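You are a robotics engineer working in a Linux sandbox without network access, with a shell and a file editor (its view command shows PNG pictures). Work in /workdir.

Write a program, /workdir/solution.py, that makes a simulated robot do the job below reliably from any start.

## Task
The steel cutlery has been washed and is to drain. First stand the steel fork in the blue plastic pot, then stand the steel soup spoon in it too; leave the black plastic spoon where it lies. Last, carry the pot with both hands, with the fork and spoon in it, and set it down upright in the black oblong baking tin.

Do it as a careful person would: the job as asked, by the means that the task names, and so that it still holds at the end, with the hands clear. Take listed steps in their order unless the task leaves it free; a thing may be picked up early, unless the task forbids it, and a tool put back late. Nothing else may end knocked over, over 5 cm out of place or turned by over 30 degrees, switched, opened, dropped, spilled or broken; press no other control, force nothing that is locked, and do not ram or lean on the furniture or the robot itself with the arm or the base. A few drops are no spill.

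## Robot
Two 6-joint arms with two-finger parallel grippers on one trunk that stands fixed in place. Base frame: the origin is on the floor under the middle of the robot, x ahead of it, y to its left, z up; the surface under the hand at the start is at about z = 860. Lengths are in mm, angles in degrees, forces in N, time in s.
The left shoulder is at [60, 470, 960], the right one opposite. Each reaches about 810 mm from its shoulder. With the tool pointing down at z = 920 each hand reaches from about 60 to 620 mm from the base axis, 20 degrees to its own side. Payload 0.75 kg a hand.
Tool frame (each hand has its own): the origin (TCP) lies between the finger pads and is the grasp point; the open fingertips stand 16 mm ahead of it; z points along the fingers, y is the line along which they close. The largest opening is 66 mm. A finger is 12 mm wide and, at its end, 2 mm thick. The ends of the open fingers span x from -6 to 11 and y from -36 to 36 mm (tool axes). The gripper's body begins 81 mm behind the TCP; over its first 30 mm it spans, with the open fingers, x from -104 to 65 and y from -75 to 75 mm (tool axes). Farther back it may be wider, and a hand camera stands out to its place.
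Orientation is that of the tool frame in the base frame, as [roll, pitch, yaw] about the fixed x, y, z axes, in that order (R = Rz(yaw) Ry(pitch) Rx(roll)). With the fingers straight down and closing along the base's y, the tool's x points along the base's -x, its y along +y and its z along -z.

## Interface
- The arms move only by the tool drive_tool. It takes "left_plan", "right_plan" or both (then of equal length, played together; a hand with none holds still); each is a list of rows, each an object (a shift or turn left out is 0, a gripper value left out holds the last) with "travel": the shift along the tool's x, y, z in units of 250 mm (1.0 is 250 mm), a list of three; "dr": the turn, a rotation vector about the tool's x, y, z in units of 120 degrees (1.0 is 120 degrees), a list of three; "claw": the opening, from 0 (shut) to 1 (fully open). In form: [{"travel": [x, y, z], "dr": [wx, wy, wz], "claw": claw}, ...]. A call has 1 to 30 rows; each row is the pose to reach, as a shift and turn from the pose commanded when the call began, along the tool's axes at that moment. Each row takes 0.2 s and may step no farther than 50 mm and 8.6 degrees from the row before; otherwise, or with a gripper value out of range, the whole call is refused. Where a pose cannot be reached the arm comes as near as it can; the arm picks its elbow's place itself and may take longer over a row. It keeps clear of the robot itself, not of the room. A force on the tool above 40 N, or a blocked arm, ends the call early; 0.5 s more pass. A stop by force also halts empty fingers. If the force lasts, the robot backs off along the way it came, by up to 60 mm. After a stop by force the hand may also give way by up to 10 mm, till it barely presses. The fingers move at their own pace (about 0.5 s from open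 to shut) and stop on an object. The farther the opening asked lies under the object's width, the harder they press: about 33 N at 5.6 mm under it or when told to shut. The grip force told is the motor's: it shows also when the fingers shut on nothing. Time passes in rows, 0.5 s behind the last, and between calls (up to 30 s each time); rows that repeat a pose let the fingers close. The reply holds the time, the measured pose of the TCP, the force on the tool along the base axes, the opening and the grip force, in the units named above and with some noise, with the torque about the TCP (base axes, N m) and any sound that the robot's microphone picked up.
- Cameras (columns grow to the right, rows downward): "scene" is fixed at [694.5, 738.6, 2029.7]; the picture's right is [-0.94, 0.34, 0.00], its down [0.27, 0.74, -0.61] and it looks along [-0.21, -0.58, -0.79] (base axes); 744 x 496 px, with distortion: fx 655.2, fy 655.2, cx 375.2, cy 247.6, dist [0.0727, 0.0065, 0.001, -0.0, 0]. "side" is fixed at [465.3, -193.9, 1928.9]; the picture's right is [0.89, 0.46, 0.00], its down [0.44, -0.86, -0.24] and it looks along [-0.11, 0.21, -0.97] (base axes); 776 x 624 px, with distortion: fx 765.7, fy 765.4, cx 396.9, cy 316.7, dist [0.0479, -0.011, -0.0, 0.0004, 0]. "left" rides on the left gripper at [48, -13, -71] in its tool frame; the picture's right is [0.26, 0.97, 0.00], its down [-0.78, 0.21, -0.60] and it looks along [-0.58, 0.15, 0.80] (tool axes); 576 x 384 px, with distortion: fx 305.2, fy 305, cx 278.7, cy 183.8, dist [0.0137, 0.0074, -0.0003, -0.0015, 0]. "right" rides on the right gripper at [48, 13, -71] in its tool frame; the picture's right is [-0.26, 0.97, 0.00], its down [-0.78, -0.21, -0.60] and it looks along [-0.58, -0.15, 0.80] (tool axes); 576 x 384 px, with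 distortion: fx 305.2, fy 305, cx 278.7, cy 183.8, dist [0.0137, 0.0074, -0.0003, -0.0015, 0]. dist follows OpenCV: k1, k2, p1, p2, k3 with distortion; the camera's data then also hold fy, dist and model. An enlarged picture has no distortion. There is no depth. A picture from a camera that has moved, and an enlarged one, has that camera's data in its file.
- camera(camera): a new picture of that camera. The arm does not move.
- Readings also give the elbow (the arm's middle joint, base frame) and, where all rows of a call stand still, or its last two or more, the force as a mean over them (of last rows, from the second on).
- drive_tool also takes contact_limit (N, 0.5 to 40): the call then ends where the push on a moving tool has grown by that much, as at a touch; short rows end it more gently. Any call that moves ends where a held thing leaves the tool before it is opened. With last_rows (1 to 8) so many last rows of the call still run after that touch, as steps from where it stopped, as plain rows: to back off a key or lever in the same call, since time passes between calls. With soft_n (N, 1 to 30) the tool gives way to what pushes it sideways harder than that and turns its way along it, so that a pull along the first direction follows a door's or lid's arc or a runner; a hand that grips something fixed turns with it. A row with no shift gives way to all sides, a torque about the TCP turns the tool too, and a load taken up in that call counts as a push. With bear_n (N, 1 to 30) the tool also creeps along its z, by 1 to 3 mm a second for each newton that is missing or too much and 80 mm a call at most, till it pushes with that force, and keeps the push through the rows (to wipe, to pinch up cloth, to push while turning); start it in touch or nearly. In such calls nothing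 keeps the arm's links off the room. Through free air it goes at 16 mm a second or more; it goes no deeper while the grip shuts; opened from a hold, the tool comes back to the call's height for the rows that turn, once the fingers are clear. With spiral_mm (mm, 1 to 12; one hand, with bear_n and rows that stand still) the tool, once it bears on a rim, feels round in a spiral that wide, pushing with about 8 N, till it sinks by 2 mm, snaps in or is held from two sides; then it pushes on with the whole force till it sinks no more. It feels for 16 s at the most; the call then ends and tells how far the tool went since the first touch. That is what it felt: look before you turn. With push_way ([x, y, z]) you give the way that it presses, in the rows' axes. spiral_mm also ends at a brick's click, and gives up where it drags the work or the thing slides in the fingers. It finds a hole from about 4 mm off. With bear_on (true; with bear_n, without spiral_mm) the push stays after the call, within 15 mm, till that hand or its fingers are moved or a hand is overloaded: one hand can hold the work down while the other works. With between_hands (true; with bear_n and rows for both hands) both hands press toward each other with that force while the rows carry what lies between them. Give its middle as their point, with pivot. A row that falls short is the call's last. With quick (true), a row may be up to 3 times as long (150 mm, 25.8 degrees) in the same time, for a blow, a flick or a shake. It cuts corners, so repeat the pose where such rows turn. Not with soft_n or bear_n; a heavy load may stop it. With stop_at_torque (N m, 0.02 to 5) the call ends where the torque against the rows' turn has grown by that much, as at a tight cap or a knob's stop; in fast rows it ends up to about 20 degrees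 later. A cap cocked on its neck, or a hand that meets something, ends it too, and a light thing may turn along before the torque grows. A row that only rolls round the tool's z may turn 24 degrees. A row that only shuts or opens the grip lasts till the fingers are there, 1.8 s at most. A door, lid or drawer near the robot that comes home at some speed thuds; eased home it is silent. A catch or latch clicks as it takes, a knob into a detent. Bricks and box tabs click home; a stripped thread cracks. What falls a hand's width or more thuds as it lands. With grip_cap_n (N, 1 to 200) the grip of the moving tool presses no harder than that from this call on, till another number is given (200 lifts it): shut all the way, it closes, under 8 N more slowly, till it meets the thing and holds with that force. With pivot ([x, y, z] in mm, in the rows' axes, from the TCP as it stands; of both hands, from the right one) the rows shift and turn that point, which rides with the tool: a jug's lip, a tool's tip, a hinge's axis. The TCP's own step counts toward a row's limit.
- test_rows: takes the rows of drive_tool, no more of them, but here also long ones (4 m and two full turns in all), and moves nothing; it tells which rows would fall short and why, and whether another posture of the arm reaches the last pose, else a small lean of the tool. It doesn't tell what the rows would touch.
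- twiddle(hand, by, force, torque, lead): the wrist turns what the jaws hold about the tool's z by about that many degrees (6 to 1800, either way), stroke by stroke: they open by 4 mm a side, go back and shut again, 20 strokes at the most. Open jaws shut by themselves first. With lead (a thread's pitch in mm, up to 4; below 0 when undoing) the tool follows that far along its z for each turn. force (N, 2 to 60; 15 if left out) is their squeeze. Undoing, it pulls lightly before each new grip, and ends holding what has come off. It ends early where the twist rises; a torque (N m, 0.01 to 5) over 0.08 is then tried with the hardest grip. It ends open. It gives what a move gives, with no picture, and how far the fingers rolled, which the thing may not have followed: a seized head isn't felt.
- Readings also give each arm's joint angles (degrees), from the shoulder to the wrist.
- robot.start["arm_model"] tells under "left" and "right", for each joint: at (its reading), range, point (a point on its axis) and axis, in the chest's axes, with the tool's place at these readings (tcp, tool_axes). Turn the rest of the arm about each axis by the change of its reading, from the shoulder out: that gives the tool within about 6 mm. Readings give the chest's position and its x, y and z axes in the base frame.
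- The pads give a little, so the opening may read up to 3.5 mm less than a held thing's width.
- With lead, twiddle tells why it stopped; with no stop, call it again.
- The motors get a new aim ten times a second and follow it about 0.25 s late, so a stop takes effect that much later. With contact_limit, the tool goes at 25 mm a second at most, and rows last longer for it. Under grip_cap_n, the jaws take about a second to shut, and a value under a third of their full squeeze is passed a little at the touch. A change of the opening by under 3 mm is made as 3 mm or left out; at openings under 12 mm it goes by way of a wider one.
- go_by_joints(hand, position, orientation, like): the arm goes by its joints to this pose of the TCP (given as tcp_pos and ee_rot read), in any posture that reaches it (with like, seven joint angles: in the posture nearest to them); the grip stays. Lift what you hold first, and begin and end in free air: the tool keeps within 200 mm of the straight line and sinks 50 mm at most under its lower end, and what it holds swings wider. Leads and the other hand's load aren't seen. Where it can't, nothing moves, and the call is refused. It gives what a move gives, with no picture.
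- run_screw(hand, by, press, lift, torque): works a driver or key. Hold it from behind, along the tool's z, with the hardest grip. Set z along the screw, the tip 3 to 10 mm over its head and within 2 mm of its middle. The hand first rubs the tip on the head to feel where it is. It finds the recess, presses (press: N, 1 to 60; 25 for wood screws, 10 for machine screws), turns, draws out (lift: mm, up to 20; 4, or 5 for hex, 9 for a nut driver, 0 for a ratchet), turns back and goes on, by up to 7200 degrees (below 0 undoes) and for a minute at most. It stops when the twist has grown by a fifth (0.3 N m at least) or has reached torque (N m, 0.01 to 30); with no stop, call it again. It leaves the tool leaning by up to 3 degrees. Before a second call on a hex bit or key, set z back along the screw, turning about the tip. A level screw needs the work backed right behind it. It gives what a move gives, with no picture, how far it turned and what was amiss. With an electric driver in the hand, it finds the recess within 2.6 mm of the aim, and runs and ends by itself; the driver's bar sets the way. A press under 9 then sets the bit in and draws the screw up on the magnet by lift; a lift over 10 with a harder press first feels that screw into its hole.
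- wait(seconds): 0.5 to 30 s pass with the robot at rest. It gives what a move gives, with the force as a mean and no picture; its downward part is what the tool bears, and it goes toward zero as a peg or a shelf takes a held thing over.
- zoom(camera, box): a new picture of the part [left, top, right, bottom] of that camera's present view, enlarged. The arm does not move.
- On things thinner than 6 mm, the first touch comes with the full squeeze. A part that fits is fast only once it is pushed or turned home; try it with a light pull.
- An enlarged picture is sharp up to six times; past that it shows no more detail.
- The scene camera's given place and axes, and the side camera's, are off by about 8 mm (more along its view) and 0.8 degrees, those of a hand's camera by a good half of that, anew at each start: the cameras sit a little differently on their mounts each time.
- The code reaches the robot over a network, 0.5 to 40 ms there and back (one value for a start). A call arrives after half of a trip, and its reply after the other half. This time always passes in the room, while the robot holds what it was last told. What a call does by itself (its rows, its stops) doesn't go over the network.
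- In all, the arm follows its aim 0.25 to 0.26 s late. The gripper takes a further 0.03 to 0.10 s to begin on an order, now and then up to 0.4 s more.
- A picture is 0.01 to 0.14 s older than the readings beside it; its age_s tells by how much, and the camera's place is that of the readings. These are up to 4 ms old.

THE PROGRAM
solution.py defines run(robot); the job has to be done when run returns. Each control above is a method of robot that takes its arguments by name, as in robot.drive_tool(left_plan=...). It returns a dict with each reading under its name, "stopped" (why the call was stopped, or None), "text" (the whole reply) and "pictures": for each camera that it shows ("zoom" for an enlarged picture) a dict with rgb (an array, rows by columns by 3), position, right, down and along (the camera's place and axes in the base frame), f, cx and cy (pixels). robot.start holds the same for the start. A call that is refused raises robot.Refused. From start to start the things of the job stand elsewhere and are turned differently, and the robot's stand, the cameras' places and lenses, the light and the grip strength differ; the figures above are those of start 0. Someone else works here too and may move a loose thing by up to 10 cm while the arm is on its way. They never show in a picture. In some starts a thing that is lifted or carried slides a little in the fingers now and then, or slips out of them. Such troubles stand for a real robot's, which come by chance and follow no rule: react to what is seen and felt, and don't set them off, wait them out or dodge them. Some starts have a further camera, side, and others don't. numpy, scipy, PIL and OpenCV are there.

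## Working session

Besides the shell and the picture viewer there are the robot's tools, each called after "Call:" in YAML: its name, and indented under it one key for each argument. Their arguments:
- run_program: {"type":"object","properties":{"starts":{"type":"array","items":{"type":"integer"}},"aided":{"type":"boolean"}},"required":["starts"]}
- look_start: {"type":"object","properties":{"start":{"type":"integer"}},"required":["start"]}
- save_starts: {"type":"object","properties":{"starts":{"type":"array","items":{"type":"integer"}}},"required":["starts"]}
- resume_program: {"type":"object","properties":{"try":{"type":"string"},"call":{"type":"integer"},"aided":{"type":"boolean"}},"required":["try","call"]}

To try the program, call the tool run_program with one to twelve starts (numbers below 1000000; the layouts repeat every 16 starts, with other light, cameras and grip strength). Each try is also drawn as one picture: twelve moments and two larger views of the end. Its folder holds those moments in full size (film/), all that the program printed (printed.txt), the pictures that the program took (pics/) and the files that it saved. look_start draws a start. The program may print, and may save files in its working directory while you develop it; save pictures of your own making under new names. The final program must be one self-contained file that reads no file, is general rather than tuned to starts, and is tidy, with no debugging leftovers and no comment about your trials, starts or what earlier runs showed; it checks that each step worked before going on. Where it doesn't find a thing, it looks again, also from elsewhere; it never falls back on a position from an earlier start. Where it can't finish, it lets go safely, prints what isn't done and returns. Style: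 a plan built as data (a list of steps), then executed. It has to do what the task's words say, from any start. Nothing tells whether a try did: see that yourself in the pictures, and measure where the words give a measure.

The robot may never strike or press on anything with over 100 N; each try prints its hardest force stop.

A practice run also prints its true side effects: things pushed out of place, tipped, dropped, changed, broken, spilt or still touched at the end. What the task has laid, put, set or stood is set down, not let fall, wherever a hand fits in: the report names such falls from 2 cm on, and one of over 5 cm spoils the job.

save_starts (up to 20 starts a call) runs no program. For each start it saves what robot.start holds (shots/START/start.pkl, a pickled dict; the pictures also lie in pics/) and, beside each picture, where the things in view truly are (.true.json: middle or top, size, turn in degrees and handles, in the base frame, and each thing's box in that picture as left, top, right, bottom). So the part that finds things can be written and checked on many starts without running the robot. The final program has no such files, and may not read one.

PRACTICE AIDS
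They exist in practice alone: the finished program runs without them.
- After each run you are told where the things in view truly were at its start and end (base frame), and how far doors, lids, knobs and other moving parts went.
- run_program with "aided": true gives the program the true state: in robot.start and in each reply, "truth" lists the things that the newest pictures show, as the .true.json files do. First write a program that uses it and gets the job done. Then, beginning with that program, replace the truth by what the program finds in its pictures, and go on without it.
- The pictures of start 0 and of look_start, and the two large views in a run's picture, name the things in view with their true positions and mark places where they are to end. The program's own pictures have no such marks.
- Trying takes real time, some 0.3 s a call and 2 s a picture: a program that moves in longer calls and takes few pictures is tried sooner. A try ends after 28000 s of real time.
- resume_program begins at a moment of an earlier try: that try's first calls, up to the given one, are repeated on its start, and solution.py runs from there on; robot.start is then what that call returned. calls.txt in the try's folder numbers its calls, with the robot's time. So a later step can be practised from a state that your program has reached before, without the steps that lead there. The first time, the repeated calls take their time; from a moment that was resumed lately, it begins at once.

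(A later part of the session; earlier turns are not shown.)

```bash
cd /workdir && ./build.sh && wc -l src/* solution.py && cat src/a_head.py && cat src/c_arm.py
```

```text
1874 solution.py
   141 src/a_head.py
   419 src/b_vision.py
   347 src/c_arm.py
   886 src/d_job.py
    81 src/z_dev.py
    20 src/z_inj.py
  1874 solution.py
  3768 total
"""Stand the steel fork and the steel soup spoon in the blue pot, then carry the pot
with both hands into the baking tin.

The fixed cameras tell roughly where things are.  Every touch is then aimed with the
hand's own camera, because only that shares the errors of the arm's readings.
Lengths are in mm, angles in degrees, forces in N.
"""
from collections import Counter
from copy import copy
from dataclasses import dataclass, field, replace
from itertools import product
from typing import Callable

import cv2
import numpy as np
from scipy.fft import irfft2, rfft2
from scipy.optimize import least_squares
from scipy.spatial import ConvexHull, cKDTree
from scipy.spatial.transform import Rotation

COUNTER_Z = 860.0
WORK_AREA = (150.0, 780.0, -480.0, 520.0)      # x from, x to, y from, y to
HANDS = ("left", "right")
UP = np.array([0.0, 0.0, 1.0])

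PIECE_LENGTH = 190.0
PIECE_TOP = 5.0                                # a lying handle's upper face over the counter
POT_HEIGHT = 115.0
POT_FLOOR = 7.0
POT_PROFILE = ((0.0, 39.8), (23.0, 43.0), (46.0, 45.3), (69.0, 46.8), (92.0, 47.7), (115.0, 47.5))
POT_RADIUS = 48.0
TIN_HALF = np.array([147.5, 117.5])
TIN_HEIGHT = 35.0
FINGERTIP = 16.0                               # ahead of the TCP
FULL_GAP = 66.0


class Setback(Exception):
    """A step did not work out as planned; it may be tried again."""


# ---------------------------------------------------------------- geometry

def turn(*rotvec):
    return Rotation.from_rotvec(np.radians(rotvec)).as_matrix()


def turn_of(matrix):
    return np.degrees(Rotation.from_matrix(matrix).as_rotvec())


def level(heading):
    """The level unit vector with this heading."""
    return np.array([np.cos(np.radians(heading)), np.sin(np.radians(heading)), 0.0])


def heading_of(vector):
    return float(np.degrees(np.arctan2(vector[1], vector[0])))


def wrapped(angle):
    return (angle + 180.0) % 360.0 - 180.0


def norm(vector, axis=-1):
    return np.linalg.norm(vector, axis=axis)


@dataclass
class Pose:
    at: np.ndarray
    axes: np.ndarray = field(default_factory=lambda: np.eye(3))

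    def place(self, points):
        return np.asarray(points, float) @ self.axes.T + self.at

    def then(self, other):
        return Pose(self.place(other.at), self.axes @ other.axes)

    def inverse(self):
        return Pose(-self.at @ self.axes, self.axes.T)

    def shifted(self, shift):
        return Pose(self.at + shift, self.axes)

    def toward(self, other, share):
        swing = turn(*turn_of(other.axes @ self.axes.T) * share)
        return Pose(self.at + (other.at - self.at) * share, swing @ self.axes)

    @property
    def heading(self):
        return heading_of(self.axes[:, 0])

    @property
    def tilt(self):
        return float(np.degrees(np.arccos(np.clip(self.axes[2, 2], -1.0, 1.0))))


def on_counter(x, y, heading=0.0, height=0.0):
    return Pose(np.array([x, y, COUNTER_Z + height]), turn(0, 0, heading))


def ring(radius, height, count=36):
    angles = np.linspace(0, 2 * np.pi, count, endpoint=False)
    return np.stack([radius * np.cos(angles), radius * np.sin(angles), np.full(count, height)], 1)


def rounded_box(half, corner, height):
    circle = ring(corner, height, 24) @ turn(0, 0, 7.5).T
    return circle + np.sign(circle) * [*(half - corner), 0.0]


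def mirrored(side):
    """A closed flat outline, anticlockwise, from the half of it that has y > 0."""
    side = np.asarray(side, float)
    return np.pad(np.vstack([side * [1, -1], side[::-1]]), ((0, 0), (0, 1)))


def bowl(middle, length, width):
    angles = np.radians(np.linspace(168, 6, 14))
    return list(zip(middle + length * np.cos(angles), width * np.sin(angles)))


# A piece of cutlery has its origin at the end of its handle and its x toward its head.
NECK = 134.0
HANDLE = [(0, 5.0), (2.5, 7.3), (38, 7.3), (NECK, 3.2)]
OUTLINES = {
    "fork": mirrored(HANDLE + [(150.5, 12.3), (159, 12.3), (190, 11.3)]),
    "spoon": mirrored(HANDLE + bowl(162, 28, 19.2)),
}
PIECE_PARTS = {kind: (points[points[:, 0] <= NECK], points[points[:, 0] >= NECK]) for kind, points in OUTLINES.items()}
# The pot and the tin have their origin in the middle of their foot.
POT_BODY = np.vstack([ring(radius, height) for height, radius in POT_PROFILE])
TIN_BODY = np.vstack([rounded_box(TIN_HALF, 25.0, TIN_HEIGHT), rounded_box(TIN_HALF - 4, 21.0, 2.0)])
# Sections through a finger, from its tip back: x from, x to, y from and y to (both beyond the pad), z.
FINGER_SECTIONS = ((-2.2, 8.4, 0.0, 0.2, 16.0), (-12.5, 14.4, 2.7, 13.6, -14.0), (-27.0, 23.0, 6.4, 32.0, -55.0))


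def finger_body(side, gap):
    return np.array([(x, side * (0.518 * gap + y), z) for *spans, z in FINGER_SECTIONS
                     for x in spans[:2] for y in spans[2:]])

# ---------------------------------------------------------------- arms

def box_points(*spans, pitch=14.0):
    grids = [np.linspace(low, high, int(np.ceil((high - low) / pitch)) + 1) for low, high in spans]
    return np.array(list(product(*grids)))


# The hand without its fingers, in tool axes: rail, carriage, motor, housing and camera.
HAND_BODY = np.vstack([
    box_points((-22, 22), (-76, 76), (-102, -76)),
    box_points((-36, 33), (-40, 40), (-104, -90)),
    box_points((-38, 28), (-28, 28), (-200, -104), pitch=22),
    box_points((-116, -36), (-24, 24), (-142, -103), pitch=18),
    box_points((22, 66), (-23, 23), (-96, -68)),
])
LINK_RADIUS = 48.0
TOUCH_STEP = 1.6
TOUCH_FORCE = 11.0
STIFFNESS = np.array([2.8, 5.0, 6.0, 1.5, 2.5, 1.0])       # N m for a degree, shoulder to wrist


def hand_points(gap):
    fingers = [finger_body(side, gap).reshape(-1, 4, 3) for side in (-1, 1)]
    return np.vstack([HAND_BODY] + [np.linspace(a, b, 6).reshape(-1, 3)
                                    for finger in fingers for a, b in zip(finger, finger[1:])])


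def about(axis, angle):
    c, s = np.cos(np.radians(angle)), np.sin(np.radians(angle))
    if axis == "z":
        return np.array([[c, -s, 0], [s, c, 0], [0, 0, 1]])
    return np.array([[c, 0, s], [0, 1, 0], [-s, 0, c]])


def pointing(heading, pitch=0.0):
    """Tool axes with the fingers down and -x toward the heading, then swung toward it by pitch."""
    return about("z", heading) @ about("y", 180.0 - pitch)


class Arm:
    """One arm's kinematics, and what was last asked of it."""

    def __init__(self, hand, start):
        model = start["arm_model"][hand]
        chest = Pose(np.array(start["chest position"]), np.array(start["chest axes"]).T)
        shoulder, elbow, wrist, tcp = chest.place([model["point"][i] for i in (1, 3, 5)] + [model["tcp"]])
        self.hand, self.side = hand, 1.0 if hand == "right" else -1.0
        self.shoulder = shoulder
        self.upper, self.fore, self.tool = norm(elbow - shoulder), norm(wrist - elbow), norm(tcp - wrist)
        ahead = (elbow - shoulder) @ level(self.side * model["at"][0])
        self.crank = np.degrees(np.arctan2(ahead, (elbow - shoulder)[2])) - model["at"][1]
        self.limits = np.delete(np.array(model["range"]), 2, 0)
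        self.read(start)
        self.forget_aim()

    def read(self, reply):
        axes = Rotation.from_euler("xyz", reply[self.hand + "_ee_rot"], degrees=True).as_matrix()
        self.pose = Pose(np.array(reply[self.hand + "_tcp_pos"], float), axes)
        self.joints = np.delete(np.array(reply[self.hand + "_joint angles"], float), 2)
        self.gap = reply[self.hand + "_finger_gap"]
        self.force = np.array(reply[self.hand + "_contact_force"], float)

    def forget_aim(self):
        """After a stop the robot holds the arm where it is, against gravity alone."""
        self.aim, self.sense, self.push = self.joints, np.zeros(6), np.zeros(3)
        self.command = self.command_for(self.joints)

    def skeleton(self, joints):
        """The elbow, the wrist and the tool's pose."""
        waist = about("z", self.side * joints[0])
        elbow = self.shoulder + waist @ about("y", joints[1] + self.crank)[:, 2] * self.upper
        axes = waist @ about("y", joints[1] + joints[2])
        wrist = elbow + axes[:, 2] * self.fore
        axes = axes @ about("z", self.side * joints[3]) @ about("y", joints[4]) @ about("z", self.side * joints[5])
        return elbow, wrist, Pose(wrist + axes[:, 2] * self.tool, axes)

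    def forward(self, joints):
        return self.skeleton(joints)[2]

    def stretch(self, pose):
        return norm(pose.at - pose.axes[:, 2] * self.tool - self.shoulder)

    def inverse(self, pose):
        """The joint angles for a pose, elbow up and wrist bent forward; None where out of reach."""
        way = pose.at - pose.axes[:, 2] * self.tool - self.shoulder
        far = norm(way)
        if not 90.0 < far < self.upper + self.fore - 4.0:
            return None
        slope = np.arccos(way[2] / far)
        upper = slope - np.arccos((self.upper ** 2 + far ** 2 - self.fore ** 2) / (2 * self.upper * far))
        fore = slope + np.arccos((self.fore ** 2 + far ** 2 - self.upper ** 2) / (2 * self.fore * far))
        waist, upper, fore = heading_of(way), np.degrees(upper) - self.crank, np.degrees(fore)
        rest = (about("z", waist) @ about("y", fore)).T @ pose.axes
        roll, bend, spin = np.degrees([np.arctan2(rest[1, 2], rest[0, 2]), np.arccos(np.clip(rest[2, 2], -1, 1)),
                                       np.arctan2(rest[2, 1], -rest[2, 0])])
        return np.array([self.side * waist, upper, fore - upper, self.side * roll, bend, self.side * spin])

    def leeway(self, poses):
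        """The fewest degrees that the joints keep from their limits and from a straight wrist."""
        joints = [self.inverse(pose) for pose in poses]
        if any(each is None for each in joints) or np.abs(np.diff(joints, axis=0)).max(initial=0) > 90:
            return -90.0
        joints = np.array(joints)
        return min((joints - self.limits[:, 0]).min(), (self.limits[:, 1] - joints).min(), joints[:, 4].min() - 7)

    def lag(self, joints):
        """How far the joints rest from their command: sag by gravity, and friction against the last motion."""
        upper, fore = np.radians([joints[1] + self.crank, joints[1] + joints[2]])
        outward = self.forward(joints).axes[:, 2] @ level(self.side * joints[0])
        load = np.sin(upper) + 0.6 * np.sin(fore) + 0.1 * outward
        sag = np.array([0.0, 0.17 + 1.03 * load, 0.4, 0.0, 0.06, 0.0])
        friction = np.array([0.14, 0.52 + 0.52 * load, 0.37, 0.14, 0.22, 0.1])
        return sag - 0.92 * friction * self.sense

    def command_for(self, joints):
        """The pose to command so that the arm comes to these joint angles, pressing with self.push."""
        self.sense = np.clip(self.sense + (joints - self.aim) / 0.06, -1.0, 1.0)
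        self.aim = joints
        offset = -self.lag(joints)
        if self.push.any():
            at = self.forward(joints).at
            levers = np.array([self.forward(joints + step).at - at for step in np.eye(6) * 0.1]) / np.radians(100.0)
            offset += levers @ self.push / STIFFNESS
        return self.forward(np.clip(joints + offset, *self.limits.T))

    def line(self, goal, step):
        """Joint angles along the straight way from the present aim to a pose."""
        begin = self.forward(self.aim)
        count = int(max(norm(goal.at - begin.at) / step, norm(turn_of(goal.axes @ begin.axes.T)) / 5.0)) + 1
        path = [self.inverse(begin.toward(goal, share)) for share in np.linspace(0, 1, count + 1)[1:]]
        if any(joints is None for joints in path) or np.abs(np.diff([self.aim, *path], axis=0)).max() > 60:
            raise Setback(f"the {self.hand} hand cannot reach that far")
        return path

    def links(self, joints):
        elbow, wrist, _ = self.skeleton(joints)
        return np.vstack([np.linspace(self.shoulder, elbow, 8)[3:], np.linspace(elbow, wrist, 10)])

    def bodies(self):
        """Convex bodies that cover the arm and its hand as they are now."""
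        elbow, wrist, _ = self.skeleton(self.joints)
        disc = ring(LINK_RADIUS, 0.0, 8)
        links = [np.vstack([begin + disc, end + disc]) for begin, end in ((self.shoulder, elbow), (elbow, wrist))]
        fingers = [finger_body(side, self.gap) for side in (-1, 1)]
        return links + [self.pose.place(part) for part in (HAND_BODY, *fingers)]


@dataclass
class Room:
    """What is known to stand in the hands' way."""
    pot: Pose = None
    tin: Pose = None
    standing: dict = field(default_factory=dict)           # kind of piece: the heading of its lean

    def moved(self, motion):
        return replace(self, pot=self.pot and motion.then(self.pot), tin=self.tin and motion.then(self.tin))

    def clearance(self, points):
        gaps = [np.full(len(points), 200.0)]
        if self.pot is not None:
            local = points - self.pot.at
            gaps.append(outside(norm(local[:, :2]) - POT_RADIUS, local[:, 2] - POT_HEIGHT))
            for heading in self.standing.values():
                handle = np.linspace(level(heading) * 40 + UP * POT_HEIGHT, level(heading) * 72 + UP * 178, 5)
                gaps.append(norm(local[:, None] - handle).min(1) - 22.0)
        if self.tin is not None:
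            local = self.tin.inverse().place(points)
            gaps.append(outside(*(np.abs(local[:, :2]) - TIN_HALF).T, local[:, 2] - TIN_HEIGHT))
        return np.min(gaps, 0)


def outside(*excesses):
    """The signed distance from a solid, from how far a point lies beyond each of its bounds."""
    excesses = np.stack(excesses, -1)
    return norm(np.maximum(excesses, 0.0)) + np.minimum(excesses.max(-1), 0.0)


class Rig:
    """The robot's two arms and its cameras."""

    def __init__(self, robot):
        self.robot = robot
        self.arms = {hand: Arm(hand, robot.start) for hand in HANDS}
        self.fixed_cameras = [name for name in ("scene", "side") if name in robot.start["pictures"]]
        self.wide = {name: View(robot.start["pictures"][name]) for name in self.fixed_cameras}
        self.mount_errors = {hand: [] for hand in HANDS}
        for hand, arm in self.arms.items():
            self.hand_view(arm, robot.start["pictures"][hand])

    def other(self, arm):
        return self.arms["left" if arm.hand == "right" else "right"]

    def drive(self, paths, claw=None, hold=1):
        """Play joint paths, one to an arm, together."""
        count = max(len(path) for path in paths.values())
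        commands = {}
        for arm, path in paths.items():
            path = np.array([arm.aim, *path])
            marks = np.linspace(0, len(path) - 1, count + 1)
            path = np.array([np.interp(marks, np.arange(len(path)), column) for column in path.T]).T
            first = path[0] + np.clip(path[1] - path[0], -0.13, 0.13)      # takes up the friction
            commands[arm] = [arm.command] + [arm.command_for(joints) for joints in (first, *path[1:])]
        rows = []
        for index in range(count + 1):
            steps = [poses[index].inverse().then(poses[index + 1]) for poses in commands.values()]
            parts = int(max(max(norm(step.at) / 45.0, norm(turn_of(step.axes)) / 8.0) for step in steps)) + 1
            rows += [{arm: poses[index].toward(poses[index + 1], (part + 1) / parts) for arm, poses in commands.items()}
                     for part in range(parts)]
        rows += rows[-1:] * hold
        for begin in range(0, len(rows), 30):
            self.send(rows[begin:begin + 30], {} if claw is None else {"claw": claw})

    def send(self, rows, fingers):
        plans = {}
        for arm in rows[0]:
            steps = [arm.command.inverse().then(row[arm]) for row in rows]
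            plans[arm.hand + "_plan"] = [{"travel": (step.at / 250.0).tolist(),
                                          "dr": (turn_of(step.axes) / 120.0).tolist(), **fingers} for step in steps]
        reply = self.robot.drive_tool(**plans)
        for arm in self.arms.values():
            arm.read(reply)
        for arm, pose in rows[-1].items():
            arm.command = pose
            if reply["stopped"]:
                arm.forget_aim()
        if reply["stopped"]:
            raise Setback(reply["stopped"])

    def move(self, goals, step=25.0, **options):
        """Go straight to a pose with each of these arms."""
        self.drive({arm: arm.line(goal, step) for arm, goal in goals.items()}, **options)

    def settle(self, goals, step=15.0, within=2.0, **options):
        """Go straight to the poses, and make up for what the readings show to be missing."""
        self.move(goals, step, **options)
        for _ in range(2):
            misses = {arm: goal.at - arm.pose.at for arm, goal in goals.items()}
            if max(norm(miss) for miss in misses.values()) < within:
                break
            self.move({arm: arm.forward(arm.aim).shifted(np.clip(miss, -6, 6)) for arm, miss in misses.items()})

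    def grip(self, arms, claw):
        self.drive({arm: [arm.aim] for arm in arms}, claw=claw, hold=5)

    def lower_to_touch(self, arms, farthest):
        """Go down in small steps till the readings no longer follow, or the force rises; tells whether they did."""
        heights, forces = [np.mean([arm.pose.at[2] for arm in arms])], []
        for _ in range(int(farthest / TOUCH_STEP)):
            self.move({arm: arm.forward(arm.aim).shifted(-TOUCH_STEP * UP) for arm in arms}, hold=0)
            heights.append(np.mean([arm.pose.at[2] for arm in arms]))
            forces.append(np.mean([arm.force[2] for arm in arms]))
            stalled = len(heights) > 3 and heights[-4] - heights[-1] < TOUCH_STEP
            if stalled or forces[-1] > np.median(forces[:3]) + TOUCH_FORCE:
                return True
        return False

    def hover(self, arm, height):
        """Lift off what the hand touches and come down again till it reads this much above it."""
        goal = arm.pose.at[2] + height
        self.move({arm: arm.forward(arm.aim).shifted((height + 9.0) * UP)}, step=5.0, hold=0)
        for _ in range(10):
            above = arm.pose.at[2] - goal
            if above < 0.3:
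                break
            self.move({arm: arm.forward(arm.aim).shifted(-min(0.6 * above + 0.2, 3.0) * UP)}, hold=0)

    def rise(self, arm, height, **options):
        """Go straight up to this height, or as near to it as the joints allow."""
        here = arm.forward(arm.aim)
        poses = [here.shifted(UP * lift) for lift in np.arange(height - here.at[2], 0.0, -15.0)]
        goal = next((pose for pose in poses if arm.leeway([pose]) > 3.0 and arm.stretch(pose) < 580.0), None)
        if goal is not None:
            self.move({arm: goal}, **options)

    def path_clearance(self, arm, path, room, load=()):
        """The least distance of the arm, its hand and its load from the room and from the other arm."""
        other = self.other(arm)
        bodies = ((cKDTree(other.forward(other.aim).place(hand_points(FULL_GAP))), 10.0),
                  (cKDTree(other.links(other.aim)), LINK_RADIUS + 10.0))
        shape = np.vstack([hand_points(arm.gap), *load])
        hand = np.vstack([arm.forward(joints).place(shape) for joints in path])
        links = np.vstack([arm.links(joints) for joints in path])
        gaps = []
        for points, radius in ((hand, 0.0), (links, LINK_RADIUS)):
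            gaps += [room.clearance(points).min() - radius, points[:, 2].min() - COUNTER_Z - radius]
            gaps += [tree.query(points, distance_upper_bound=200.0)[0].min() - girth - radius for tree, girth in bodies]
        return min(gaps)

    def route(self, arm, begin, end, room, load=()):
        """A path through joint space, arched as high as it needs to be, and its clearance."""
        span = np.abs(end - begin)
        count = int(max(span[:3].max() / 3.0, span[3:].sum() / 7.0, 3))
        shares = (1 - np.cos(np.linspace(0, np.pi, int(1.3 * count) + 1)))[:, None] / 2
        wanted = min(self.path_clearance(arm, [begin, end], room, load) - 3.0, 40.0)
        routes = []
        for arch in (0.0, 8.0, 16.0, 26.0):
            path = begin + (end - begin) * shares - arch * np.sqrt(np.sin(np.pi * shares).clip(0)) * np.eye(6)[1]
            path = np.clip(path, *(arm.limits + [2.0, -2.0]).T)
            routes.append((self.path_clearance(arm, path[::2], room, load), path[1:]))
            if routes[-1][0] >= wanted:
                break
        return max(routes, key=lambda route: route[0])

    def travel(self, arm, goal, room, load=(), **options):
        """Go through free air to a pose, however the wrist has to turn for it."""
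        end = arm.inverse(goal)
        if end is None:
            raise Setback(f"the {arm.hand} hand cannot reach that far")
        clearance, path = self.route(arm, arm.aim, end, room, load)
        if clearance < min(8.0, self.path_clearance(arm, [arm.aim], room, load) - 3.0):
            raise Setback(f"no clear way for the {arm.hand} hand")
        self.drive({arm: path}, **options)

    def anchor(self, arm):
        """Give the present command again as an absolute pose, so that no error stays in the relative ones."""
        angles = Rotation.from_matrix(arm.command.axes).as_euler("xyz", degrees=True)
        arm.read(self.robot.go_by_joints(hand=arm.hand, position=arm.command.at.tolist(), orientation=angles.tolist(),
                                         like=np.insert(arm.aim, 2, 0.0).tolist()))

    def look(self, camera):
        picture = self.robot.camera(camera=camera)["pictures"][camera]
        if camera in HANDS:
            return self.hand_view(self.arms[camera], picture)
        return View(picture).without([body for arm in self.arms.values() for body in arm.bodies()], 6)

    def look_closely(self, camera, points):
        """An enlarged picture of these points from a fixed camera; None if they are out of its view."""
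        wide = self.wide[camera]
        pixels, size = wide.project(points), wide.clear.shape[::-1]
        low, high = np.clip([pixels.min(0), pixels.max(0)], 0, size).astype(int)
        if (high - low).min() < 20:
            return None
        return View(self.robot.zoom(camera=camera, box=[*low.tolist(), *high.tolist()])["pictures"]["zoom"])

    def hand_view(self, arm, picture):
        """A hand camera's view, set right by where it shows the fingertips, with the fingers left out."""
        view, errors = View(picture), self.mount_errors[arm.hand]
        if arm.gap > 30.0 and len(errors) < 5:
            fit = fit_fingers(view, arm.pose, arm.gap)
            if fit.good(0.9, 0.93):
                errors.append(arm.pose.inverse().then(fit.pose).place([0, 0, FINGERTIP]) - [0, 0, FINGERTIP])
        if errors:
            view.eye -= arm.pose.axes @ np.median(errors, 0)
        for side in (-1, 1):
            view.hide(arm.pose.place(finger_body(side, arm.gap)), 6 if errors else 16)
        return view
```

```bash
cd /workdir && sed -n 1,380p src/d_job.py
```

```text
# ---------------------------------------------------------------- looking round

PARK = (120.0, 330.0, 1075.0)                  # the left hand's place; the right one's mirrors it
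WAIT = (310.0, 340.0, 1130.0)                  # with a piece of cutlery in it
LOOKOUTS = ((190.0, 200.0, 0.0), (190.0, 30.0, 0.0), (340.0, 120.0, 0.0), (200.0, 300.0, 35.0))   # x, y, heading
LOOKOUT_Z = 1150.0
CLEAR_Z = 1060.0


class Job:
    """What the robot knows of the state of its work."""

    def __init__(self, robot):
        self.rig = Rig(robot)
        self.room = Room()
        self.held = None           # the piece of cutlery in a hand
        self.carry = None          # the pot between both hands
        self.hindered = None       # a place on the counter that the pot keeps the hands or the cameras from
        self.pot_let_go = False
        self.pot_in_tin = False
        self.vain_grasps = []      # those tried since a piece was last picked up

    def free_arms(self):
        return [arm for arm in self.rig.arms.values() if not self.carry and not self.load_of(arm)]

    def load_of(self, arm):
        return [self.held.points()] if self.held and self.held.arm is arm else []

    def rivals_of(self, kind):
        """The other pieces that may still lie on the counter."""
        return [other for other in OUTLINES if other != kind and other not in self.room.standing]


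def mirrored_pose(arm, x, y, z, heading, pitch=0.0):
    return Pose(np.array([x, -arm.side * y, z]), pointing(-arm.side * heading, pitch))


def park(job, arm):
    """Take a hand out of the fixed cameras' way; with a load, it stays over the counter."""
    goal = mirrored_pose(arm, *(WAIT if job.load_of(arm) else PARK), -67.0)
    if norm(arm.forward(arm.aim).at - goal.at) > 15.0:
        job.rig.rise(arm, goal.at[2] - 15.0)
        job.rig.travel(arm, goal, job.room, job.load_of(arm))
        job.rig.anchor(arm)


def viewpoints(job):
    """Views of the counter, one after another: the fixed cameras', then the free hands' from high up."""
    rig = job.rig
    rig.wide = {camera: rig.look(camera) for camera in rig.fixed_cameras}
    yield from rig.wide.items()
    for arm in job.free_arms():
        for x, y, heading in LOOKOUTS:
            rig.travel(arm, mirrored_pose(arm, x, y, LOOKOUT_Z, heading, 10.0), job.room, claw=1.0)
            yield arm.hand, rig.look(arm.hand)
        park(job, arm)


def sight(job, camera, view, kinds):
    """Where one view shows the pot, the tin and these pieces of cutlery."""
    pot = find_pot(view)
    hidden = [pot.place(POT_BODY)] if pot else []
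    seen = {"pot": pot, "tin": find_tin(view.without(hidden, 2))}
    for kind in kinds:
        for guess in piece_places(view.without(hidden, 2), kind, WORK_AREA):
            surround = guess.place(box_points((-35, 225), (-40, 40), (0, 0), pitch=300))
            close = (camera in job.rig.wide and job.rig.look_closely(camera, surround)) or view
            piece = recognise(close.without(hidden, 4), kind, guess, job.rivals_of(kind))
            if piece:
                seen[kind] = grounded(view, piece, PIECE_TOP)
                break
    return {name: pose for name, pose in seen.items() if pose}


def survey(job, needed, sought=(), glanced=()):
    """Look from one viewpoint after another till the things needed and sought are found; those glanced for
    are only looked for meanwhile.  What is seen of the pot and the tin goes into job.room."""
    for arm in job.rig.arms.values():
        park(job, arm)
    found = {}
    for camera, view in viewpoints(job):
        kinds = [kind for kind in (*needed, *sought, *glanced) if kind in OUTLINES and kind not in found]
        seen = sight(job, camera, view, kinds)
        shift = found["pot"].at - seen["pot"].at if "pot" in found and "pot" in seen else np.zeros(3)
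        found = {name: pose.shifted(shift) for name, pose in seen.items()} | found
        job.room.pot, job.room.tin = found.get("pot", job.room.pot), found.get("tin", job.room.tin)
        if all(name in found for name in (*needed, *sought)):
            break
    for arm in job.rig.arms.values():
        park(job, arm)
    missing = [name for name in needed if name not in found]
    if missing:
        raise Setback("cannot find the " + " or the ".join(missing))
    return found


def check_pot_has_stayed(job):
    """Raise a Setback if a fixed camera shows blue near the pot where the survey had none."""
    for camera, before in job.rig.wide.items():
        near = before.silhouette(job.room.pot.place(POT_BODY * [3.6, 3.6, 1.0])) > 0
        known = cv2.dilate(is_blue(before.rgb).astype(np.uint8), np.ones((9, 9), np.uint8)) > 0
        fresh = is_blue(job.rig.look(camera).rgb) & near & ~known
        if fresh.sum() > 0.08 * before.silhouette(job.room.pot.place(POT_BODY)).sum():
            raise Setback("the pot has been moved")


def penalty(value, wanted, scale):
    """A cost that grows quickly as a value falls short of what is wanted."""
    return (np.maximum(wanted - value, 0.0) / scale) ** 2


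def cramp(arm, poses):
    """A cost for coming near the joints' limits; infinite beyond them."""
    leeway = arm.leeway(poses)
    return penalty(leeway, 12.0, 7.0) if leeway > 3.0 else np.inf


def overreach(stretch):
    """A cost for a long reach, where the joints' friction reads as a large force."""
    return np.where(stretch < 590.0, penalty(520.0, stretch, 26.0), np.inf)


def strain(arm, poses):
    return cramp(arm, poses) + overreach(max(arm.stretch(pose) for pose in poses))


def cheapest(options):
    """Of pairs of a cost and a choice, the one that costs least; the choice is None if none can be done."""
    cost, choice = min(options, key=lambda option: option[0], default=(np.inf, None))
    return cost, choice if np.isfinite(cost) else None


def swept(poses, points):
    """Where points on the tool pass on the straight ways from pose to pose."""
    return np.vstack([begin.toward(end, share).place(points) for begin, end in zip(poses, poses[1:])
                      for share in (0.25, 0.5, 0.75, 1.0)])


# ---------------------------------------------------------------- picking up the cutlery

PICK_GAP = 36.0
TOUCH_GAP = 27.0
HANDLE_GAPS = (2.0, 19.0)                      # what the opening reads with a handle between the fingers
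PINCHES = (28, 35, 42, 49, 56, 80, 100, 118)   # from the end of the handle; the pot's depth allows up to 60
DETOUR = 16.0                                  # the cost of laying a piece down elsewhere first
FINGER_END = np.array([3.1, 0.0, FINGERTIP])


@dataclass
class Grasp:
    """A pinch across a lying handle, with the piece's head in the hand camera's view."""
    arm: Arm
    along: float         # from the end of the handle
    pitch: float
    skew: float = 0.0    # for where the wrist cannot turn all the way; the pads then turn the piece
    slant: float = 1.0   # 1 to come from behind the handle, which shows its end better; 0 to come straight down

    def in_hand(self, piece):
        return replace(self, skew=0.0).tool(piece).inverse().then(piece)

    def tool(self, piece, height=0.0, back=0.0):
        axes = pointing(piece.heading + self.skew, self.pitch)
        corner = 5.3 * abs(np.sin(np.radians(self.pitch)))
        end = piece.place([self.along, 0, 0]) - level(piece.heading) * back + UP * (height + corner - PIECE_TOP)
        return Pose(end - axes @ FINGER_END, axes)

    def lookout(self, piece, height, pitch, slant):
        """A pose from which the whole piece is seen, swung toward the shoulder where the arm is too short."""
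        back = slant * (30.0 + height * (0.3 + np.tan(np.radians(pitch))))
        tool = replace(self, pitch=pitch).tool(piece, height, back)
        point = piece.place([self.along, 0, 0])
        hinge = level(heading_of(self.arm.shoulder - point) + 90.0)
        poses = [Pose(point, turn(*hinge * angle)).then(tool.shifted(-point)) for angle in range(0, 31, 5)]
        return next((pose for pose in poses if self.arm.stretch(pose) < 530.0), poses[-1])

    def approach(self, piece):
        """The poses of the three looks on the way down, and that of the pinch."""
        return [self.lookout(piece, 150.0, 0.0, 1.0), self.lookout(piece, 45.0, min(self.pitch, 10.0), self.slant),
                self.tool(piece, 18.0), self.tool(piece)]

    def arc(self, piece):
        """Poses that come down round a piece's tip to just over the pinch, drawing the tip along a little."""
        radius, angles = PIECE_LENGTH - self.along, np.radians(range(75, -1, -15))
        arc = [self.tool(piece, 20.0 + radius * np.sin(angle), 1.2 * radius * (np.cos(angle) - 1)) for angle in angles]
        return [arc[0].shifted(70.0 * UP), *arc]


@dataclass
class Held:
    kind: str
    arm: Arm
    in_hand: Pose
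    swung: bool = False  # so far that its place in the fingers is not known

    @property
    def pinch(self):
        return self.in_hand.inverse().place(FINGER_END) * [1, 0, 0]

    def moved(self, swing, slide=0.0):
        """Its place in the hand, square between the pads, if its head sinks by this angle and it slides on so far."""
        x, _, z = self.in_hand.axes[:, 0]
        axes = about("y", np.degrees(np.arctan2(-z, x)) + swing)
        return Pose(self.in_hand.place(self.pinch) * [1, 0, 1] + axes @ ([slide, 0, 0] - self.pinch), axes)

    def points(self):
        points = box_points((0, PIECE_LENGTH), (-15, 15), (0, 0), pitch=20)
        return np.vstack([self.moved(swing).place(points) for swing in ((0, 35, 70, 105) if self.swung else (0,))])


def choose_grasp(arms, piece, room, vain, clutter=np.zeros((0, 2))):
    """The grasp that keeps best clear of other things and is unlike vain ones.  Unless there is none such,
    it lets the hand go on into the pot.  None if there is no room for any."""
    options, hand, margin = [], hand_points(PICK_GAP), min(6.0 + 4.0 * len(vain), 22.0)
    for arm, along, pitch, skew, slant in product(arms, PINCHES, range(-30, 41, 10), (0, -11, 11), (1, 0)):
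        grasp = Grasp(arm, along, pitch, skew, slant)
        beside = outside(np.abs(clutter[:, 0] - along) - 7.0, np.abs(clutter[:, 1]) - PICK_GAP / 2 - 5.0)
        cost = abs(along - 42) / 20 + abs(pitch - 10) / 15 + penalty(pitch, 0, 15) + abs(skew) / 4 + (1 - slant) / 2
        cost += sum((other.arm is arm) * 15 / (15 + abs(other.pitch - pitch)) for other in vain)
        options.append((cost + penalty(beside.min(initial=99.0), 7.0, 7.0) + DETOUR * (along > 60), grasp))
    least, best = np.inf, None
    for cost, grasp in sorted(options, key=lambda option: option[0]):
        if cost >= least:
            break
        poses = grasp.approach(piece)
        cost += strain(grasp.arm, poses)
        if cost < least:
            clearance = room.clearance(swept(poses, hand)).min()
            cost += penalty(clearance, 24.0, 7.5) if clearance > margin else np.inf
        if cost < least and grasp.along <= 60:
            cost += min(choose_heading(grasp.arm, grasp.in_hand(piece), room)[0], DETOUR)
        least, best = cheapest([(least, best), (cost, grasp)])
    return best


def lying(piece, along):
    """A fitted piece laid level about the place where it is to be gripped."""
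    return Pose(piece.place([along, 0, 0]), turn(0, 0, piece.heading)).then(Pose(np.array([-along, 0.0, 0.0])))


def upright_about(pot, height):
    """A fitted pot stood upright about the point of its axis at this height."""
    return Pose(pot.place([0, 0, height]) - UP * height)


def is_about_at(piece, expected):
    return norm(middle_of(piece) - middle_of(expected)) < 60.0 and abs(wrapped(piece.heading - expected.heading)) < 15.0


def hindrance(job, place, complaint):
    """The Setback of not getting at a place; if the pot stands near it, the pot is to be set aside."""
    if norm((place - job.room.pot.at)[:2]) < 200.0:
        job.hindered = place
    return Setback(complaint)


def look_from_above(job, kind, grasp, expected):
    """A piece, the room and the clutter round its handle, as a hand's own camera shows them from high above."""
    job.rig.travel(grasp.arm, grasp.approach(expected)[0], job.room, claw=1.0)
    view = job.rig.look(grasp.arm.hand)
    pot = pot_near(view, job.room.pot)
    view = view.without([pot.place(POT_BODY)] if pot else [], 3)
    places = piece_places(view, kind, area_round(middle_of(expected), 170.0))
    pieces = (recognise(view, kind, guess, job.rivals_of(kind)) for guess in places)
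    piece = next((piece for piece in pieces if piece and is_about_at(piece, expected)), None)
    if not piece:
        raise Setback(f"the {kind} is not where it was seen")
    piece = lying(piece, grasp.along)
    room = job.room.moved(piece.then(expected.inverse()))
    if pot:
        room.pot = Pose(np.append(upright_about(pot, POT_HEIGHT).at[:2], room.pot.at[2]))
    return piece, room, clutter_beside(view, piece)


def home_in(job, kind):
    """Bring a hand just over a piece's handle, looking again at each height."""
    rig, vain = job.rig, list(job.vain_grasps)
    piece = survey(job, ("pot",), sought=[kind]).get(kind)
    if not piece:
        raise hindrance(job, job.room.pot.at, f"cannot find the {kind}")
    handle = piece.place([45.0, 0.0, 0.0])
    grasp = choose_grasp(rig.arms.values(), piece, job.room, vain)
    if grasp:
        job.vain_grasps.append(grasp)
        piece, room, clutter = look_from_above(job, kind, grasp, piece)
        grasp = choose_grasp([grasp.arm], piece, room, vain, clutter)
    if not grasp:
        raise hindrance(job, handle, "no hand can get at the handle")
    arm = grasp.arm
    for stage, spread in ((1, (15, 15, 8, 2, 3, 5)), (2, (2, 8, 2, 2, 3, 3))):
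        check_pot_has_stayed(job)
        rig.settle({arm: grasp.approach(piece)[stage]}, claw=PICK_GAP / FULL_GAP)
        view = rig.look(arm.hand)
        fits = [fit_piece(view, kind, piece.then(Pose(np.array([x, y, 0.0]))), spread)
                for x, y in product((0.0, -spread[0], spread[0]), (0.0, -10.0, 10.0))]
        piece = best_of(fits, seen=0.4, support=0.68)
        if not piece:
            raise Setback(f"the {kind} is no longer under the hand")
        piece = lying(piece, grasp.along)
    return grasp, piece


def pick_up(job, kind):
    rig = job.rig
    grasp, piece = home_in(job, kind)
    arm = grasp.arm
    missing = arm.forward(arm.aim).at - arm.pose.at
    rig.move({arm: grasp.tool(piece, 8.0).shifted(missing)}, step=5.0, claw=TOUCH_GAP / FULL_GAP)
    if not rig.lower_to_touch([arm], 30.0):
        raise Setback("the fingers did not find the counter")
    rig.hover(arm, 0.6)
    job.held = Held(kind, arm, grasp.in_hand(piece))
    rig.grip([arm], 0.0)
    check_grip(job)
    job.vain_grasps.clear()
    rig.move({arm: arm.forward(arm.aim).shifted(70.0 * UP)}, step=12.0)
    check_grip(job)


def check_grip(job):
    """Raise a Setback if the fingers have shut on nothing.  A piece lost over the pot may stand in it."""
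    held, arm = job.held, job.held.arm
    if arm.gap > HANDLE_GAPS[1]:
        job.rig.grip([arm], 0.0)
    if arm.gap < HANDLE_GAPS[0]:
        job.held = None
        head = arm.pose.then(held.in_hand).place([PIECE_LENGTH, 0, 0])
        if norm((head - job.room.pot.at)[:2]) < 2.0 * POT_RADIUS and arm.pose.at[2] > COUNTER_Z + POT_HEIGHT:
            job.rig.rise(arm, LOOKOUT_Z, step=12.0)
            note_standing(job, held.kind, heading_of(arm.pose.axes[:, 2]), doubtful=True)
        raise Setback(f"the {held.kind} is not in the hand")


def choose_rest(job):
    """The way down to the barest place on the counter that the hand with the piece reaches with ease."""
    held = job.held
    places = [on_counter(x, y, heading, PIECE_TOP).shifted(-level(heading) * PIECE_LENGTH / 2)
              for x, y, heading in product(range(280, 491, 30), range(-300, 301, 30), range(-120, 121, 20))]
    lines = [place.place(box_points((0, PIECE_LENGTH + 15.0), (0, 0), (0, 0), pitch=8)) for place in places]
    costs = penalty(Overhead(job.rig.wide["scene"], WORK_AREA, 0.0, 2.0).room_at(lines).min(1), 60.0, 11.0)
    grasp, body = Grasp(held.arm, held.pinch[0], 40.0), np.vstack([hand_points(PICK_GAP), held.points()])
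    least, best = np.inf, None
    for cost, place in sorted(zip(costs, places), key=lambda option: option[0]):
        if cost >= least:
            break
        poses = grasp.arc(place)
        cost += strain(held.arm, poses)
        if cost < least:
            cost += penalty(job.room.clearance(np.vstack([pose.place(body) for pose in poses])).min(), 50.0, 12.0)
        least, best = cheapest([(least, best), (cost, poses)])
    if not best:
        raise Setback(f"there is no place for the {held.kind}")
    return best


def lay_down(job):
    """Lay the piece that is held on the counter.  Coming down in an arc folds it back if it has swung."""
    rig, held, arm = job.rig, job.held, job.held.arm
    survey(job, ("pot",))
    check_grip(job)
    above, *arc = choose_rest(job)
    rig.travel(arm, above, job.room, [held.points()])
    for pose in arc:
        rig.move({arm: pose}, step=12.0, hold=0)
    rig.lower_to_touch([arm], 45.0)
    rig.grip([arm], PICK_GAP / FULL_GAP)
    job.held = None


# ---------------------------------------------------------------- standing the cutlery in the pot

FRONT_X = 280.0                                # a piece is held beyond this, so as to be over the counter
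SEATS = ((16.0, 0.0), (20.0, -24.0))           # for the first and second piece: its lean, and its tip's place


def insertion(in_hand, pot, heading, count):
    """Tool poses that put a piece head first into the pot, leaning toward the heading, away from the hand:
    with its tip over the pot's mouth, within it, and on its floor."""
    lean, seat = SEATS[count]
```

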